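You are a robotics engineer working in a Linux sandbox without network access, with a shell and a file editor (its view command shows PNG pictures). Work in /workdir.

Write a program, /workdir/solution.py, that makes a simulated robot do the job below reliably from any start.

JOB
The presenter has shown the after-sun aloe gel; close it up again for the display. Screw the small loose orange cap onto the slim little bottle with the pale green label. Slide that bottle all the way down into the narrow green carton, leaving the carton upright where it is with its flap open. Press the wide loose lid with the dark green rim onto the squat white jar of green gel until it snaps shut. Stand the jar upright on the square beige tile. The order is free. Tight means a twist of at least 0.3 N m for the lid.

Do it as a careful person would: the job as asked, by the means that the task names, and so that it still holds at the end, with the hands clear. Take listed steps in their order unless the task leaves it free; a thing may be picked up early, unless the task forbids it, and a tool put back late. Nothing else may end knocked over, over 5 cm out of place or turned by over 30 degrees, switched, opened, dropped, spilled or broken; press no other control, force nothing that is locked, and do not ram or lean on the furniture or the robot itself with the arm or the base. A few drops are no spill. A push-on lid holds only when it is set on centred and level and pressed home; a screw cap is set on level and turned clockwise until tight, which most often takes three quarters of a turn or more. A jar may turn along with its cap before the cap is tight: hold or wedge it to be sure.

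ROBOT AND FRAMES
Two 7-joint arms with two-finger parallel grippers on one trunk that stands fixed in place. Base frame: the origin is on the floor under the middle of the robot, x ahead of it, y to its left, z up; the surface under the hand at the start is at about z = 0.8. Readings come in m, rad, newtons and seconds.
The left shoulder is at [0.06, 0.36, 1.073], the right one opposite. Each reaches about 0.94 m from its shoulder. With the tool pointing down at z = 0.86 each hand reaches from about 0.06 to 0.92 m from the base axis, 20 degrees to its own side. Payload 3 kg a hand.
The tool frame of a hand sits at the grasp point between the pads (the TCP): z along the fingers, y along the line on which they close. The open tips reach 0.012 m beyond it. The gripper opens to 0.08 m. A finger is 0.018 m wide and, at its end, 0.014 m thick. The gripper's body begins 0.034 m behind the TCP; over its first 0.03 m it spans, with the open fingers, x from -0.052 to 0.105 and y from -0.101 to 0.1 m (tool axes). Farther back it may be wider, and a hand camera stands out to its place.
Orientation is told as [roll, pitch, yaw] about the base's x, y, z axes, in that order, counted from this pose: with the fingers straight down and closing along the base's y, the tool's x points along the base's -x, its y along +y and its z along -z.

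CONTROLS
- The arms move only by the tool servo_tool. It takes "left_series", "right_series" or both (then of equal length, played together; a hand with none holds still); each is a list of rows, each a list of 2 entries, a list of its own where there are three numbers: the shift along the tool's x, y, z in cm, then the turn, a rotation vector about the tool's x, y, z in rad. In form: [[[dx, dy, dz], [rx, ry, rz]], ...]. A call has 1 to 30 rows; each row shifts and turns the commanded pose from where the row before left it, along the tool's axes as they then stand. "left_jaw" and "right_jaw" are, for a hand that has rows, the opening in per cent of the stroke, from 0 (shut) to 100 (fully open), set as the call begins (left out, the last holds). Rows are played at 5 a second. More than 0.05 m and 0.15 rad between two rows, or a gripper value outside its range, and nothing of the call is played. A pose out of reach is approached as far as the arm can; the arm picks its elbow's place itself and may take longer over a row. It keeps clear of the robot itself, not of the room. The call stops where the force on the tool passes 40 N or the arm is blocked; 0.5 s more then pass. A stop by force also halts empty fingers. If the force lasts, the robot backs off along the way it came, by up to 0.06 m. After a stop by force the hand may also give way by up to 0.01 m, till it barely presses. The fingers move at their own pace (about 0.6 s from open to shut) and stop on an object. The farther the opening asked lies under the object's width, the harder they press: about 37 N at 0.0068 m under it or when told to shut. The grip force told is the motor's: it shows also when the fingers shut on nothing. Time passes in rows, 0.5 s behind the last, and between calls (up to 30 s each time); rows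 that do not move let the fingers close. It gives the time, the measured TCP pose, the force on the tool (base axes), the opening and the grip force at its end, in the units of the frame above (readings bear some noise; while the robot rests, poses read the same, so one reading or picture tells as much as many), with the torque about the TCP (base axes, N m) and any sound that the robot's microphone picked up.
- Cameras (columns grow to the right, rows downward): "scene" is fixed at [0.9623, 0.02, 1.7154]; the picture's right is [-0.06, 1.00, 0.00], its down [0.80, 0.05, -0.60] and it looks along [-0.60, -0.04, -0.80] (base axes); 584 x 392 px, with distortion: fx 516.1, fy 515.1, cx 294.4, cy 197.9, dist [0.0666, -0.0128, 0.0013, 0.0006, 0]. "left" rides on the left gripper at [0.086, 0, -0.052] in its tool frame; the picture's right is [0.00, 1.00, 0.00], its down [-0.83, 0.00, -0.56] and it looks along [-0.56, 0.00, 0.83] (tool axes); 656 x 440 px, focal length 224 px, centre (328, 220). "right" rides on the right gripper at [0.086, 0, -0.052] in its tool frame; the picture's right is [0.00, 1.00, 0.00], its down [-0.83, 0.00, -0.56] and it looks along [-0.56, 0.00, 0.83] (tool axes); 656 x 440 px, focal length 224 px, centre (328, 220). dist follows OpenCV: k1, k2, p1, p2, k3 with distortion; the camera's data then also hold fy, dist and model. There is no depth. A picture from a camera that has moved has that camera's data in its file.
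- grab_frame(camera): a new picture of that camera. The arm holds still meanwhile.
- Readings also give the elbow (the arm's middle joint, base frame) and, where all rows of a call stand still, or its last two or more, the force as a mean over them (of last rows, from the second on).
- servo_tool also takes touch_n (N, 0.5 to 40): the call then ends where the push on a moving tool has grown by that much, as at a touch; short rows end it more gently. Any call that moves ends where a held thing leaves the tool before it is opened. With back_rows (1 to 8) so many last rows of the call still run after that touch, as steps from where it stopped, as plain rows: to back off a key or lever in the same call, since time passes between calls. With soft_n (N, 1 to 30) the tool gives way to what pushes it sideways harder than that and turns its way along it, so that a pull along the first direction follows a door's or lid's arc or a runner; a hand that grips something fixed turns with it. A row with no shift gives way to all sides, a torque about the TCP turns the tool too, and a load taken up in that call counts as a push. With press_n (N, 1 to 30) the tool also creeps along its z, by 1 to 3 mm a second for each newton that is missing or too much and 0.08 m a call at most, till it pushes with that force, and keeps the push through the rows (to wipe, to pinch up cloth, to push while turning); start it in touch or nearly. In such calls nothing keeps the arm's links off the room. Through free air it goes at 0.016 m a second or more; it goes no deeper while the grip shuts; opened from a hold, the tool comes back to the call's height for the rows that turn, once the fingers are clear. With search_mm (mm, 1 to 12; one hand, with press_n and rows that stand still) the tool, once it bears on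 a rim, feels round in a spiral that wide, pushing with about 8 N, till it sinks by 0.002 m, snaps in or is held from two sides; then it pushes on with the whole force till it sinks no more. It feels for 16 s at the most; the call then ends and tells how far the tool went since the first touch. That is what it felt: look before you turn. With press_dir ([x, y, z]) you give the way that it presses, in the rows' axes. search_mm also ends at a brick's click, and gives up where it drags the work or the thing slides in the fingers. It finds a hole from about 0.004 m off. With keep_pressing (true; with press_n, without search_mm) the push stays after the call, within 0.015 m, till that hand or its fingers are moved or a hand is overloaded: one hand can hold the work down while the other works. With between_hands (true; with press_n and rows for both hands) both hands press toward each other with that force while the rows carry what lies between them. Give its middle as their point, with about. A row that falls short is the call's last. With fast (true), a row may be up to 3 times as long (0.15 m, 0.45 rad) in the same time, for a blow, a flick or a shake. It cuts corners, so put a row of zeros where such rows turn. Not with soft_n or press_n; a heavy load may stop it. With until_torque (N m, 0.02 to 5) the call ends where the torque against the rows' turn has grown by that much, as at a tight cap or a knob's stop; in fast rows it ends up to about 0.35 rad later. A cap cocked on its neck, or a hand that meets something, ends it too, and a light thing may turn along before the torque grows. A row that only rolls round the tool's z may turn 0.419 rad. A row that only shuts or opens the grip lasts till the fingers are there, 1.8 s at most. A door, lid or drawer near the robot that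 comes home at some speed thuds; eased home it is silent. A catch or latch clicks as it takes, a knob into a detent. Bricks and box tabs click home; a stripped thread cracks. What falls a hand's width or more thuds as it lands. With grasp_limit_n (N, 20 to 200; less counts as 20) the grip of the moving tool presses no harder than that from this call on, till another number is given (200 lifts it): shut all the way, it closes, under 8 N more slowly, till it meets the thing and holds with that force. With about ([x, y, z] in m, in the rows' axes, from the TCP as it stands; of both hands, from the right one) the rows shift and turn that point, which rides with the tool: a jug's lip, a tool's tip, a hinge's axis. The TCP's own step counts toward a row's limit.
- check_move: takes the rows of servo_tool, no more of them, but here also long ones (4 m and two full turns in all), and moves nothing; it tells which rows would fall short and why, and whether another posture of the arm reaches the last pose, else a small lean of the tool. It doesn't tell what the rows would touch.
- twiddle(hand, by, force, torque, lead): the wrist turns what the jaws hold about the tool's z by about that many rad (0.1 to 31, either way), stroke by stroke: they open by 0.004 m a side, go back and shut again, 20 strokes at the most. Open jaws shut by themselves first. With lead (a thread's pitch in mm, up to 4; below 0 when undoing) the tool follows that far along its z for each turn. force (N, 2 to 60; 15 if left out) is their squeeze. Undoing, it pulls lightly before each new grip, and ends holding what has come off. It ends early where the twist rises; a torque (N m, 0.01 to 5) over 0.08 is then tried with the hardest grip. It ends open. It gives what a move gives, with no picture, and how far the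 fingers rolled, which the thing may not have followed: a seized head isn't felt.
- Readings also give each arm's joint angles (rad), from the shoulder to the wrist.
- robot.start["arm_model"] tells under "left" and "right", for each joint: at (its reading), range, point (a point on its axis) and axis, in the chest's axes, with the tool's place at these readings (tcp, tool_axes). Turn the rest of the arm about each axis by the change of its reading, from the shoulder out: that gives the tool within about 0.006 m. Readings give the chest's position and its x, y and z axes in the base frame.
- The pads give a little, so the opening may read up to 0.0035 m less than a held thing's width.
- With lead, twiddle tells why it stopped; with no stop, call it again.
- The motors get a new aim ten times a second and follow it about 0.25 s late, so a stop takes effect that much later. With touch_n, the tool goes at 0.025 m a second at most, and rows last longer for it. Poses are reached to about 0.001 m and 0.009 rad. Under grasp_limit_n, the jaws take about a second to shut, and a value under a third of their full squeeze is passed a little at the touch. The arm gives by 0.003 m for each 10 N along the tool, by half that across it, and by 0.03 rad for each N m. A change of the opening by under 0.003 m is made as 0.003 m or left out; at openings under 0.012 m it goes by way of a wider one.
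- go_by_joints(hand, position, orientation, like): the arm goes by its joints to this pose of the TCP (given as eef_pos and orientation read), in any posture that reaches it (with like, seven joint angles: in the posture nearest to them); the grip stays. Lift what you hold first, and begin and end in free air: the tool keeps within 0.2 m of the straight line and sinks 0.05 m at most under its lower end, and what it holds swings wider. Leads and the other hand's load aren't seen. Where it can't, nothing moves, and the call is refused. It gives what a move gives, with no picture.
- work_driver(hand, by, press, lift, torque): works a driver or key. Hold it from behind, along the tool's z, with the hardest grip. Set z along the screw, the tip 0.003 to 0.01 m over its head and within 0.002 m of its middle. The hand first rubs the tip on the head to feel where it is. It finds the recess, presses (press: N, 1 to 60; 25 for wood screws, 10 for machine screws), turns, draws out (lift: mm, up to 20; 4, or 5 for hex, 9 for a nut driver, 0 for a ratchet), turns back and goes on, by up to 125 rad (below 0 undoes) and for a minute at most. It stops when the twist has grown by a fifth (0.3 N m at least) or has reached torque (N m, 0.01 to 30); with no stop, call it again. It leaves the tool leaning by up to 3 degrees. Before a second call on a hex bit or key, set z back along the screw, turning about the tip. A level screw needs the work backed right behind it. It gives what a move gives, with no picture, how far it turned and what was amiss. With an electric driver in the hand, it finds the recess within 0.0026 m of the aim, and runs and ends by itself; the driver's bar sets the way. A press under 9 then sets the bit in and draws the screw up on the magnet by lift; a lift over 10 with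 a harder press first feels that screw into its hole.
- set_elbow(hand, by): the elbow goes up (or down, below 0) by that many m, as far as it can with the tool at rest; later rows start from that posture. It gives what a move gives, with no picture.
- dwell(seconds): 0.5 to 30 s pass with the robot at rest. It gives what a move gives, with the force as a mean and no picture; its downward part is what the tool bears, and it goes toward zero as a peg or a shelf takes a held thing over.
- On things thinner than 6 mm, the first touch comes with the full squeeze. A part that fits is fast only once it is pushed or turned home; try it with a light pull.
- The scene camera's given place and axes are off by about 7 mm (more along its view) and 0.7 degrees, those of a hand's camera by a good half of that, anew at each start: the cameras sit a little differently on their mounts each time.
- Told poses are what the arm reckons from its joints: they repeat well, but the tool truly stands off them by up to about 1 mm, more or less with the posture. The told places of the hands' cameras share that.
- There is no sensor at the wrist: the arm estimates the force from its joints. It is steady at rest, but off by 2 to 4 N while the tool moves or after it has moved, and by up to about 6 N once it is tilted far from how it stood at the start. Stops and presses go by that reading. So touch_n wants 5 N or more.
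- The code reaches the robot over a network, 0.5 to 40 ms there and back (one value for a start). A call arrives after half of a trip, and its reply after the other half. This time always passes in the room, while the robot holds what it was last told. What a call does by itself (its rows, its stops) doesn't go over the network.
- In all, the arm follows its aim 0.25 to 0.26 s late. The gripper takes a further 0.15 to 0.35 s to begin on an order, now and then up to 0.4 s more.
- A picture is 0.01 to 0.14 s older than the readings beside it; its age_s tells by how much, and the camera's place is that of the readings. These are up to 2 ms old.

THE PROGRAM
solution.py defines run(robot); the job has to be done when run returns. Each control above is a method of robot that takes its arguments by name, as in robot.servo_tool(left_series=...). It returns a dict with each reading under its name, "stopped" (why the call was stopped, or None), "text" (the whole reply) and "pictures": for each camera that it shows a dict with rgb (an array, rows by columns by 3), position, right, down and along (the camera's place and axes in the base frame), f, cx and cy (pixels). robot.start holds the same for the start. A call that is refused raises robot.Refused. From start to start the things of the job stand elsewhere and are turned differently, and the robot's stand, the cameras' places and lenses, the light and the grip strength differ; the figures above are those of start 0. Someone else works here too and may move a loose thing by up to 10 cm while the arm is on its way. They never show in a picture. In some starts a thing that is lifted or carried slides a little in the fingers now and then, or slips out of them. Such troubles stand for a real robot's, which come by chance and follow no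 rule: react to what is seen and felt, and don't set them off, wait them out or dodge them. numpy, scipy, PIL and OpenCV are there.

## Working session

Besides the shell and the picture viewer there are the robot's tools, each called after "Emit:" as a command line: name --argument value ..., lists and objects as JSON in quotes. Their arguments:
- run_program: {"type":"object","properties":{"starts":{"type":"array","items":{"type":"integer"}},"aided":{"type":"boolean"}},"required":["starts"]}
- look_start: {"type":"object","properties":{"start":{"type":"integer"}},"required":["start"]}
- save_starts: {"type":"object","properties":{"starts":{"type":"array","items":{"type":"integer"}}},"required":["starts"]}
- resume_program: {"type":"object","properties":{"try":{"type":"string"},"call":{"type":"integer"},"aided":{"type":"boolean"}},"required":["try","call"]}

Start 0 reads:
time: 0.0
left_eef_pos: [0.4873, 0.3125, 1.1542]
left_orientation: [-0.002, -0.002, -0.002]
left_ft_force: [0.0, 0.0, 0.0]
left_torque: [0.0, 0.0, 0.0]
left_opening: 0.08
left_gripper_force: 0.1
left_joint angles: [0.044, -0.408, 0.058, 2.279, 0.026, 1.269, 0.087]
left_elbow: [0.01, 0.3572, 1.396]
right_eef_pos: [0.6105, -0.1686, 1.1142]
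right_orientation: [0.0, 0.0, 0.0]
right_ft_force: [0.0, 0.0, 0.0]
right_torque: [0.0, 0.0, 0.0]
right_opening: 0.08
right_gripper_force: 0.1
right_joint angles: [0.255, 0.079, 0.082, 1.859, -0.007, 1.204, 0.34]
right_elbow: [0.1609, -0.3269, 1.382]
chest position: [-0.0001, -0.0, 1.073]
chest axes: [[1.0, -0.0002, 0.0], [0.0002, 1.0, 0.0], [0.0, 0.0, 1.0]]
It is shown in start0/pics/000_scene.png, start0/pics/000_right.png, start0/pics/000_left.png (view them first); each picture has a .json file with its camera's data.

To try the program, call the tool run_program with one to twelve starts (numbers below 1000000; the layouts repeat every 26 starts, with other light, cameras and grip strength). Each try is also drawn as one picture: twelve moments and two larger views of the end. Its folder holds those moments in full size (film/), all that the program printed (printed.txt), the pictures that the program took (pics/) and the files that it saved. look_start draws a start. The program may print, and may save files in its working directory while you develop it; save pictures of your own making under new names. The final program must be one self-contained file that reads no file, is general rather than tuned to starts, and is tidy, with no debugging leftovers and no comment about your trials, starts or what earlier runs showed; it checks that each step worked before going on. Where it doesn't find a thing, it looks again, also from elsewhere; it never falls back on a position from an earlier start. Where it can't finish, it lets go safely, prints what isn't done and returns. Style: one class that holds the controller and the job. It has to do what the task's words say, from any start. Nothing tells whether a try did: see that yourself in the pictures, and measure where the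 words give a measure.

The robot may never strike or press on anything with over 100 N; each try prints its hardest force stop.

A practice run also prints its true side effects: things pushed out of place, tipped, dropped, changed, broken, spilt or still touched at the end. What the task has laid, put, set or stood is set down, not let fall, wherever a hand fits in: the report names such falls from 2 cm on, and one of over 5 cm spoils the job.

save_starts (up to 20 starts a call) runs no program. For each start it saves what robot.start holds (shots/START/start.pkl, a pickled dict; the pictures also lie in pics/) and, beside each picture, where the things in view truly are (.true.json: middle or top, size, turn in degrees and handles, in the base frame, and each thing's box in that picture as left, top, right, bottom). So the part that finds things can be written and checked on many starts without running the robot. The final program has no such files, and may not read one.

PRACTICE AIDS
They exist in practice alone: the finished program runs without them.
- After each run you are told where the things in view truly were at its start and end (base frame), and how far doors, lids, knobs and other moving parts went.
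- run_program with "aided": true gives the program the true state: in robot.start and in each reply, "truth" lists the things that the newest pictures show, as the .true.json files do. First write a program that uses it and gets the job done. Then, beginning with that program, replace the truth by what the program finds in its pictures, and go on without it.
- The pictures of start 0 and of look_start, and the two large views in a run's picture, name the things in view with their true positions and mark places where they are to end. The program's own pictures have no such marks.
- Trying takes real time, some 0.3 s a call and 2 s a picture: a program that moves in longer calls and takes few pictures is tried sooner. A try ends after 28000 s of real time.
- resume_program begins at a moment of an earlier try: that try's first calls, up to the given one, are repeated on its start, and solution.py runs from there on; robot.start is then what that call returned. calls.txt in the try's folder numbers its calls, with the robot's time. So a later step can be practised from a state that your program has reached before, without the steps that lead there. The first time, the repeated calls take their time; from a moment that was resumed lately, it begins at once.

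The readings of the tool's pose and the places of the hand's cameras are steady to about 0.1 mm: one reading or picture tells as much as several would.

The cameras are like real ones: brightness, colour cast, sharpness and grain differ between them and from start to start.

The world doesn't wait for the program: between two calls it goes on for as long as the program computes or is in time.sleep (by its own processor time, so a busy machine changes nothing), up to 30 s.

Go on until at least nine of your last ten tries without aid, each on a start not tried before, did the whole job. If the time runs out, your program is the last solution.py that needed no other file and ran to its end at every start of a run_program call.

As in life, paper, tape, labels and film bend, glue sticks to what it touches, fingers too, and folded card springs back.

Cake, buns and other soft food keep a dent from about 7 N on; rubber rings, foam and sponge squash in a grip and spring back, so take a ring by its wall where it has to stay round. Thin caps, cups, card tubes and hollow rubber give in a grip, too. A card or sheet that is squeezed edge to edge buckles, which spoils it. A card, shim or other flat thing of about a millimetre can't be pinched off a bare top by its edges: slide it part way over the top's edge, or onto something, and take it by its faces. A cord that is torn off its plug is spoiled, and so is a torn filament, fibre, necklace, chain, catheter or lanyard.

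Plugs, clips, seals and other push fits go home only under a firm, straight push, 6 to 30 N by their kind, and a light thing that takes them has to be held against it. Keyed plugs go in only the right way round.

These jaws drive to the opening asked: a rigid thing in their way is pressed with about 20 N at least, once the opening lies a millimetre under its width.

```bash
cd /workdir && ls -laR . | head -50 && cat start0/pics/*.json; nproc; python3 -V; pip list 2>/dev/null
```

```text
.:
total 16
drwxr-xr-x  4 agent agent 4096 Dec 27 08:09 .
drwxr-xr-x 22 root  root  4096 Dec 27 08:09 ..
drwxr-xr-x  2 agent agent 4096 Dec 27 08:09 pics
drwxr-xr-x  3 agent agent 4096 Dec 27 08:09 start0

./pics:
total 8
drwxr-xr-x 2 agent agent 4096 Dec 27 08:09 .
drwxr-xr-x 4 agent agent 4096 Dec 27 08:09 ..

./start0:
total 12
drwxr-xr-x 3 agent agent 4096 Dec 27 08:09 .
drwxr-xr-x 4 agent agent 4096 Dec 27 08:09 ..
drwxr-xr-x 2 agent agent 4096 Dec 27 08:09 pics

./start0/pics:
total 1176
drwxr-xr-x 2 agent agent   4096 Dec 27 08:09 .
drwxr-xr-x 3 agent agent   4096 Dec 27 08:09 ..
-rw-r--r-- 1 agent agent    196 Jan  1  1970 000_left.json
-rw-r--r-- 1 agent agent 441550 Jan  1  1970 000_left.png
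-rw-r--r-- 1 agent agent    195 Jan  1  1970 000_right.json
-rw-r--r-- 1 agent agent 430695 Jan  1  1970 000_right.png
-rw-r--r-- 1 agent agent    273 Jan  1  1970 000_scene.json
-rw-r--r-- 1 agent agent 304401 Jan  1  1970 000_scene.png
{"position": [0.401, 0.3123, 1.2063], "right": [0.0012, 1.0, -0.0013], "down": [0.8255, -0.0002, 0.5645], "along": [0.5645, -0.0018, -0.8255], "f": 224.5, "cx": 328.0, "cy": 220.0, "age_s": 0.031}{"position": [0.5234, -0.1692, 1.1661], "right": [0.0001, 1.0, -0.0005], "down": [0.826, 0.0003, 0.5636], "along": [0.5636, -0.0004, -0.826], "f": 224.5, "cx": 328.0, "cy": 220.0, "age_s": 0.041}{"position": [0.9623, 0.02, 1.7154], "right": [-0.0625, 0.998, 0.0], "down": [0.7995, 0.0501, -0.5986], "along": [-0.5974, -0.0374, -0.8011], "f": 516.1, "cx": 294.4, "cy": 197.9, "fy": 515.1, "dist": [0.0666, -0.0128, 0.0013, 0.0006, 0], "model": "radial", "age_s": 0.087}2
Python 3.13.15
```

View /workdir/start0/pics/000_scene.png

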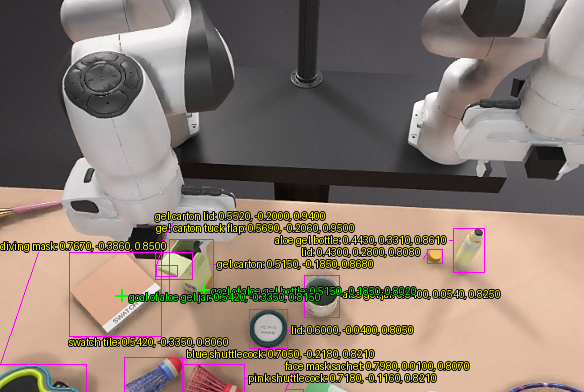

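View /workdir/start0/pics/000_right.png

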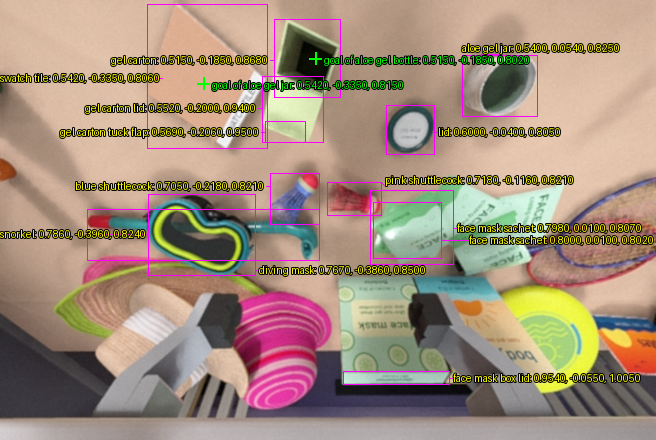

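View /workdir/start0/pics/000_left.png

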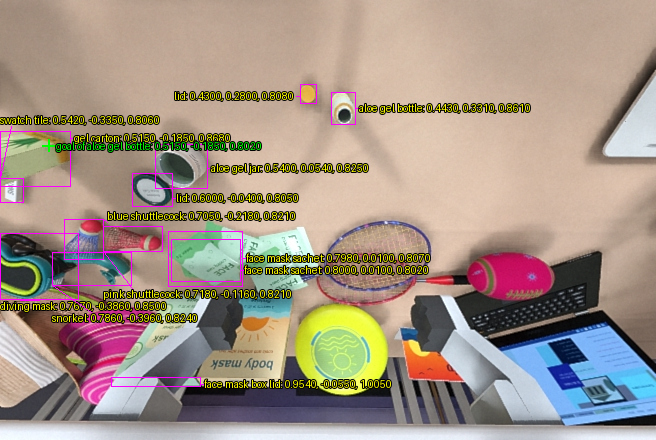

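Emit:
save_starts --starts '[0,1,2,3,4,5,6,7,8,9,10,11,12,13,14,15,16,17,18,19]'

```text
shots/0: start.pkl, pics/000_scene.true.json, pics/000_right.true.json, pics/000_left.true.json
shots/1: start.pkl, pics/000_scene.true.json, pics/000_right.true.json, pics/000_left.true.json
shots/2: start.pkl, pics/000_scene.true.json, pics/000_right.true.json, pics/000_left.true.json
shots/3: start.pkl, pics/000_scene.true.json, pics/000_right.true.json, pics/000_left.true.json
shots/4: start.pkl, pics/000_scene.true.json, pics/000_right.true.json, pics/000_left.true.json
shots/5: start.pkl, pics/000_scene.true.json, pics/000_right.true.json, pics/000_left.true.json
shots/6: start.pkl, pics/000_scene.true.json, pics/000_right.true.json, pics/000_left.true.json
shots/7: start.pkl, pics/000_scene.true.json, pics/000_right.true.json, pics/000_left.true.json
shots/8: start.pkl, pics/000_scene.true.json, pics/000_right.true.json, pics/000_left.true.json
shots/9: start.pkl, pics/000_scene.true.json, pics/000_right.true.json, pics/000_left.true.json
shots/10: start.pkl, pics/000_scene.true.json, pics/000_right.true.json, pics/000_left.true.json
shots/11: start.pkl, pics/000_scene.true.json, pics/000_right.true.json, pics/000_left.true.json
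shots/12: start.pkl, pics/000_scene.true.json, pics/000_right.true.json, pics/000_left.true.json
shots/13: start.pkl, pics/000_scene.true.json, pics/000_right.true.json, pics/000_left.true.json
shots/14: start.pkl, pics/000_scene.true.json, pics/000_right.true.json, pics/000_left.true.json
shots/15: start.pkl, pics/000_scene.true.json, pics/000_right.true.json, pics/000_left.true.json
shots/16: start.pkl, pics/000_scene.true.json, pics/000_right.true.json, pics/000_left.true.json
shots/17: start.pkl, pics/000_scene.true.json, pics/000_right.true.json, pics/000_left.true.json
shots/18: start.pkl, pics/000_scene.true.json, pics/000_right.true.json, pics/000_left.true.json
shots/19: start.pkl, pics/000_scene.true.json, pics/000_right.true.json, pics/000_left.true.json
```

```bash
cd /workdir && ls -R shots | head -40; python3 -c "
import numpy, scipy, cv2, PIL; print(numpy.__version__, scipy.__version__, cv2.__version__, PIL.__version__)"; python3 -c "import matplotlib" ; free -g
```

```text
shots:
0
1
10
11
12
13
14
15
16
17
18
19
2
3
4
5
6
7
8
9

shots/0:
pics
start.pkl

shots/0/pics:
000_left.json
000_left.png
000_left.true.json
000_right.json
000_right.png
000_right.true.json
000_scene.json
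000_scene.png
000_scene.true.json

shots/1:
pics
start.pkl
2.3.5 1.16.1 4.12.0 12.3.0
               total        used        free      shared  buff/cache   available
Mem:               3           0           3           0           0           3
Swap:              0           0           0Traceback (most recent call last):
  File "<string>", line 1, in <module>
    import matplotlib
ModuleNotFoundError: No module named 'matplotlib'
```

```bash
cd /workdir && cat shots/0/pics/000_scene.true.json; echo; python3 -c "
import pickle
s=pickle.load(open('shots/0/start.pkl','rb'))
for k,v in s.items():
    if k=='pictures':
        for c,p in v.items(): print(c,{a:(b.shape if a=='rgb' else b) for a,b in p.items()})
    else: print(k,repr(v))
"
```

```text
{"time_s": 0.0, "things": [{"name": "aloe gel bottle", "centre": [0.443, 0.331, 0.861], "size": [0.03, 0.03, 0.122], "yaw": -92.0, "tilt": 0, "foot_top_z": [0.8, 0.922], "box": [453, 228, 484, 272]}, {"name": "gel carton", "top": [0.515, -0.185, 0.802], "size": [0.038, 0.032], "yaw": -111.0}, {"name": "aloe gel jar", "centre": [0.54, 0.054, 0.825], "size": [0.064, 0.064, 0.049], "yaw": -62.0, "tilt": 0, "foot_top_z": [0.8, 0.849], "box": [304, 275, 339, 317]}, {"name": "swatch tile", "centre": [0.542, -0.335, 0.806], "size": [0.12, 0.12, 0.012], "yaw": 140.0, "tilt": 0, "foot_top_z": [0.8, 0.812], "box": [69, 252, 161, 336]}, {"name": "gel carton tuck flap", "centre": [0.569, -0.206, 0.95], "moves": "turns", "axis": [0.36, 0.93, 0.0], "pivot": [0.568, -0.206, 0.944], "now": 19.5, "shut_open": [0.0, 80.0], "box": [156, 265, 177, 276]}, {"name": "gel carton lid", "centre": [0.552, -0.2, 0.94], "handles": [[0.57, -0.207, 0.944]], "moves": "turns", "axis": [0.36, 0.93, 0.0], "pivot": [0.534, -0.192, 0.937], "now": 170.0, "shut_open":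 [0.0, 170.0], "box": [155, 252, 192, 279]}, {"name": "gel carton", "centre": [0.515, -0.185, 0.868], "size": [0.046, 0.04, 0.136], "yaw": -111.0, "tilt": 0, "foot_top_z": [0.8, 0.936], "box": [169, 239, 213, 297]}, {"name": "blue shuttlecock", "centre": [0.705, -0.218, 0.821], "size": [0.053, 0.053, 0.094], "yaw": 25.0, "tilt": 83, "foot_top_z": [0.783, 0.858], "box": [124, 357, 182, 399]}, {"name": "pink shuttlecock", "centre": [0.718, -0.116, 0.821], "size": [0.053, 0.053, 0.094], "yaw": -41.0, "tilt": 83, "foot_top_z": [0.783, 0.858], "box": [183, 364, 244, 398]}, {"name": "lid", "centre": [0.6, -0.04, 0.805], "size": [0.072, 0.072, 0.01], "yaw": -90.0, "tilt": 0, "foot_top_z": [0.8, 0.809], "box": [249, 309, 287, 348]}, {"name": "lid", "centre": [0.43, 0.28, 0.808], "size": [0.024, 0.024, 0.016], "yaw": -90.0, "tilt": 0, "foot_top_z": [0.8, 0.816], "box": [427, 249, 442, 263]}, {"name": "diving mask", "centre": [0.767, -0.386, 0.85], "size": [0.168, 0.138, 0.101], "yaw": -90.0, "tilt": 0, "foot_top_z": [0.8, 0.901], "box": [-9, 364, 86, 402]}, {"name": "face mask box lid", "centre": [0.954, -0.055, 1.005], "handles": [[0.934, -0.055, 1.005]], "moves": "turns", "axis": [-0.02, 1.0, 0.0], "pivot": [0.974, -0.054, 1.005], "now": -0.0, "shut_open": [0.0, 170.0]}, {"name": "face mask sachet", "centre": [0.798, 0.01, 0.807], "corners": [[0.893, 0.002, 0.801], [0.82, 0.103, 0.804], [0.703, 0.018, 0.801], [0.776, -0.083, 0.801]], "top_z": 0.812, "box": [285, 389, 303, 398]}, {"name": "snorkel", "centre": [0.786, -0.396, 0.824], "size": [0.44, 0.093, 0.062], "yaw": -90.0, "tilt": 0, "foot_top_z": [0.793, 0.855]}, {"name": "face mask sachet", "centre": [0.8, 0.01, 0.802], "corners": [[0.87, 0.075, 0.801], [0.745, 0.088, 0.801], [0.73, -0.056, 0.801], [0.855, -0.069, 0.801]],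 "top_z": 0.806}]}
stopped None
text 'time: 0.0\nleft_eef_pos: [0.4873, 0.3125, 1.1542]\nleft_orientation: [-0.002, -0.002, -0.002]\nleft_ft_force: [0.0, 0.0, 0.0]\nleft_torque: [0.0, 0.0, 0.0]\nleft_opening: 0.08\nleft_gripper_force: 0.1\nleft_joint angles: [0.044, -0.408, 0.058, 2.279, 0.026, 1.269, 0.087]\nleft_elbow: [0.01, 0.3572, 1.396]\nright_eef_pos: [0.6105, -0.1686, 1.1142]\nright_orientation: [0.0, 0.0, 0.0]\nright_ft_force: [0.0, 0.0, 0.0]\nright_torque: [0.0, 0.0, 0.0]\nright_opening: 0.08\nright_gripper_force: 0.1\nright_joint angles: [0.255, 0.079, 0.082, 1.859, -0.007, 1.204, 0.34]\nright_elbow: [0.1609, -0.3269, 1.382]\nchest position: [-0.0001, -0.0, 1.073]\nchest axes: [[1.0, -0.0002, 0.0], [0.0002, 1.0, 0.0], [0.0, 0.0, 1.0]]'
time 0.0
left_eef_pos [0.4873, 0.3125, 1.1542]
left_orientation [-0.002, -0.002, -0.002]
left_ft_force [0.0, 0.0, 0.0]
left_torque [0.0, 0.0, 0.0]
left_opening 0.08
left_gripper_force 0.1
left_joint angles [0.044, -0.408, 0.058, 2.279, 0.026, 1.269, 0.087]
left_elbow [0.01, 0.3572, 1.396]
right_eef_pos [0.6105, -0.1686, 1.1142]
right_orientation [0.0, 0.0, 0.0]
right_ft_force [0.0, 0.0, 0.0]
right_torque [0.0, 0.0, 0.0]
right_opening 0.08
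right_gripper_force 0.1
right_joint angles [0.255, 0.079, 0.082, 1.859, -0.007, 1.204, 0.34]
right_elbow [0.1609, -0.3269, 1.382]
chest position [-0.0001, -0.0, 1.073]
chest axes [[1.0, -0.0002, 0.0], [0.0002, 1.0, 0.0], [0.0, 0.0, 1.0]]
scene {'position': array([0.9623, 0.02  , 1.7154]), 'right': array([-0.0625,  0.998 ,  0.    ]), 'down': array([ 0.7995,  0.0501, -0.5986]), 'along': array([-0.5974, -0.0374, -0.8011]), 'f': 516.1, 'cx': 294.4, 'cy': 197.9, 'fy': 515.1, 'dist': array([ 0.0666, -0.0128,  0.0013,  0.0006,  0.    ]), 'model': 'radial', 'age_s': 0.087, 'rgb': (392, 584, 3)}
right {'position': array([ 0.5234, -0.1692,  1.1661]), 'right': array([ 1.e-04,  1.e+00, -5.e-04]), 'down': array([8.260e-01, 3.000e-04, 5.636e-01]), 'along': array([ 5.636e-01, -4.000e-04, -8.260e-01]), 'f': 224.5, 'cx': 328.0, 'cy': 220.0, 'age_s': 0.041, 'rgb': (440, 656, 3)}
left {'position': array([0.401 , 0.3123, 1.2063]), 'right': array([ 0.0012,  1.    , -0.0013]), 'down': array([ 8.255e-01, -2.000e-04,  5.645e-01]), 'along': array([ 0.5645, -0.0018, -0.8255]), 'f': 224.5, 'cx': 328.0, 'cy': 220.0, 'age_s': 0.031, 'rgb': (440, 656, 3)}
arm_model {'left': {'at': [0.04294, -0.40893, 0.05794, 2.27905, 0.02531, 1.26938, 0.08727], 'range': [[-2.86234, 2.86234], [-1.72788, 1.72788], [-2.86234, 2.86234], [0.10472, 3.03687], [-2.86234, 2.86234], [-0.57596, 3.12414], [-3.64774, 2.07694]], 'point': [[0.06, 0.36, 0.0], [0.06, 0.36, 0.0], [-0.0655, 0.3654, 0.2899], [0.0098, 0.3574, 0.3227], [0.3993, 0.3206, 0.288], [0.3993, 0.3206, 0.288], [0.4871, 0.3127, 0.1812]], 'axis': [[0.0, 0.0, -1.0], [0.0428, 0.9991, 0.0], [0.3972, -0.017, -0.9176], [0.0959, 0.9951, 0.023], [-0.9516, 0.0848, 0.2955], [0.0884, 0.9961, -0.0011], [-0.0014, 0.0013, 1.0]], 'slides': [False, False, False, False, False, False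, False], 'tcp': [0.4872, 0.3126, 0.0812], 'tool_axes': [[-1.0, 0.0013, -0.0014], [0.0013, 1.0, -0.0013], [0.0014, -0.0013, -1.0]]}, 'right': {'at': [0.25447, 0.07802, 0.0829, 1.85912, -0.00698, 1.2048, 0.33982], 'range': [[-2.86234, 2.86234], [-1.72788, 1.72788], [-2.86234, 2.86234], [0.10472, 3.03687], [-2.86234, 2.86234], [-0.57596, 3.12414], [-3.64774, 2.07694]], 'point': [[0.06, -0.36, 0.0], [0.06, -0.36, 0.0], [0.0838, -0.3538, 0.315], [0.1614, -0.3266, 0.3086], [0.5276, -0.1978, 0.2482], [0.5276, -0.1978, 0.2482], [0.6105, -0.1685, 0.1412]], 'axis': [[0.0, 0.0, 1.0], [-0.2518, 0.9678, 0.0], [0.0754, 0.0196, 0.997], [-0.3308, 0.9437, 0.0065], [0.8804, 0.3111, -0.3579], [-0.3332, 0.9429, -0.0001], [0.0, -0.0001, -1.0]], 'slides': [False, False, False, False, False, False, False], 'tcp': [0.6105, -0.1685, 0.0412], 'tool_axes': [[-1.0, 0.0002, 0.0], [0.0002, 1.0, -0.0001], [0.0, -0.0001, -1.0]]}}
```

Emit:
save_starts --starts '[20,21,22,23,24,25,26,27,28,29,30,31,32,33,34,35,36,37,38,39]'

```text
shots/20: start.pkl, pics/000_scene.true.json, pics/000_right.true.json, pics/000_left.true.json
shots/21: start.pkl, pics/000_scene.true.json, pics/000_right.true.json, pics/000_left.true.json
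shots/22: start.pkl, pics/000_scene.true.json, pics/000_right.true.json, pics/000_left.true.json
shots/23: start.pkl, pics/000_scene.true.json, pics/000_right.true.json, pics/000_left.true.json
shots/24: start.pkl, pics/000_scene.true.json, pics/000_right.true.json, pics/000_left.true.json
shots/25: start.pkl, pics/000_scene.true.json, pics/000_right.true.json, pics/000_left.true.json
shots/26: start.pkl, pics/000_scene.true.json, pics/000_right.true.json, pics/000_left.true.json
shots/27: start.pkl, pics/000_scene.true.json, pics/000_right.true.json, pics/000_left.true.json
shots/28: start.pkl, pics/000_scene.true.json, pics/000_right.true.json, pics/000_left.true.json
shots/29: start.pkl, pics/000_scene.true.json, pics/000_right.true.json, pics/000_left.true.json
shots/30: start.pkl, pics/000_scene.true.json, pics/000_right.true.json, pics/000_left.true.json
shots/31: start.pkl, pics/000_scene.true.json, pics/000_right.true.json, pics/000_left.true.json
shots/32: start.pkl, pics/000_scene.true.json, pics/000_right.true.json, pics/000_left.true.json
shots/33: start.pkl, pics/000_scene.true.json, pics/000_right.true.json, pics/000_left.true.json
shots/34: start.pkl, pics/000_scene.true.json, pics/000_right.true.json, pics/000_left.true.json
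shots/35: start.pkl, pics/000_scene.true.json, pics/000_right.true.json, pics/000_left.true.json
shots/36: start.pkl, pics/000_scene.true.json, pics/000_right.true.json, pics/000_left.true.json
shots/37: start.pkl, pics/000_scene.true.json, pics/000_right.true.json, pics/000_left.true.json
shots/38: start.pkl, pics/000_scene.true.json, pics/000_right.true.json, pics/000_left.true.json
shots/39: start.pkl, pics/000_scene.true.json, pics/000_right.true.json, pics/000_left.true.json
```

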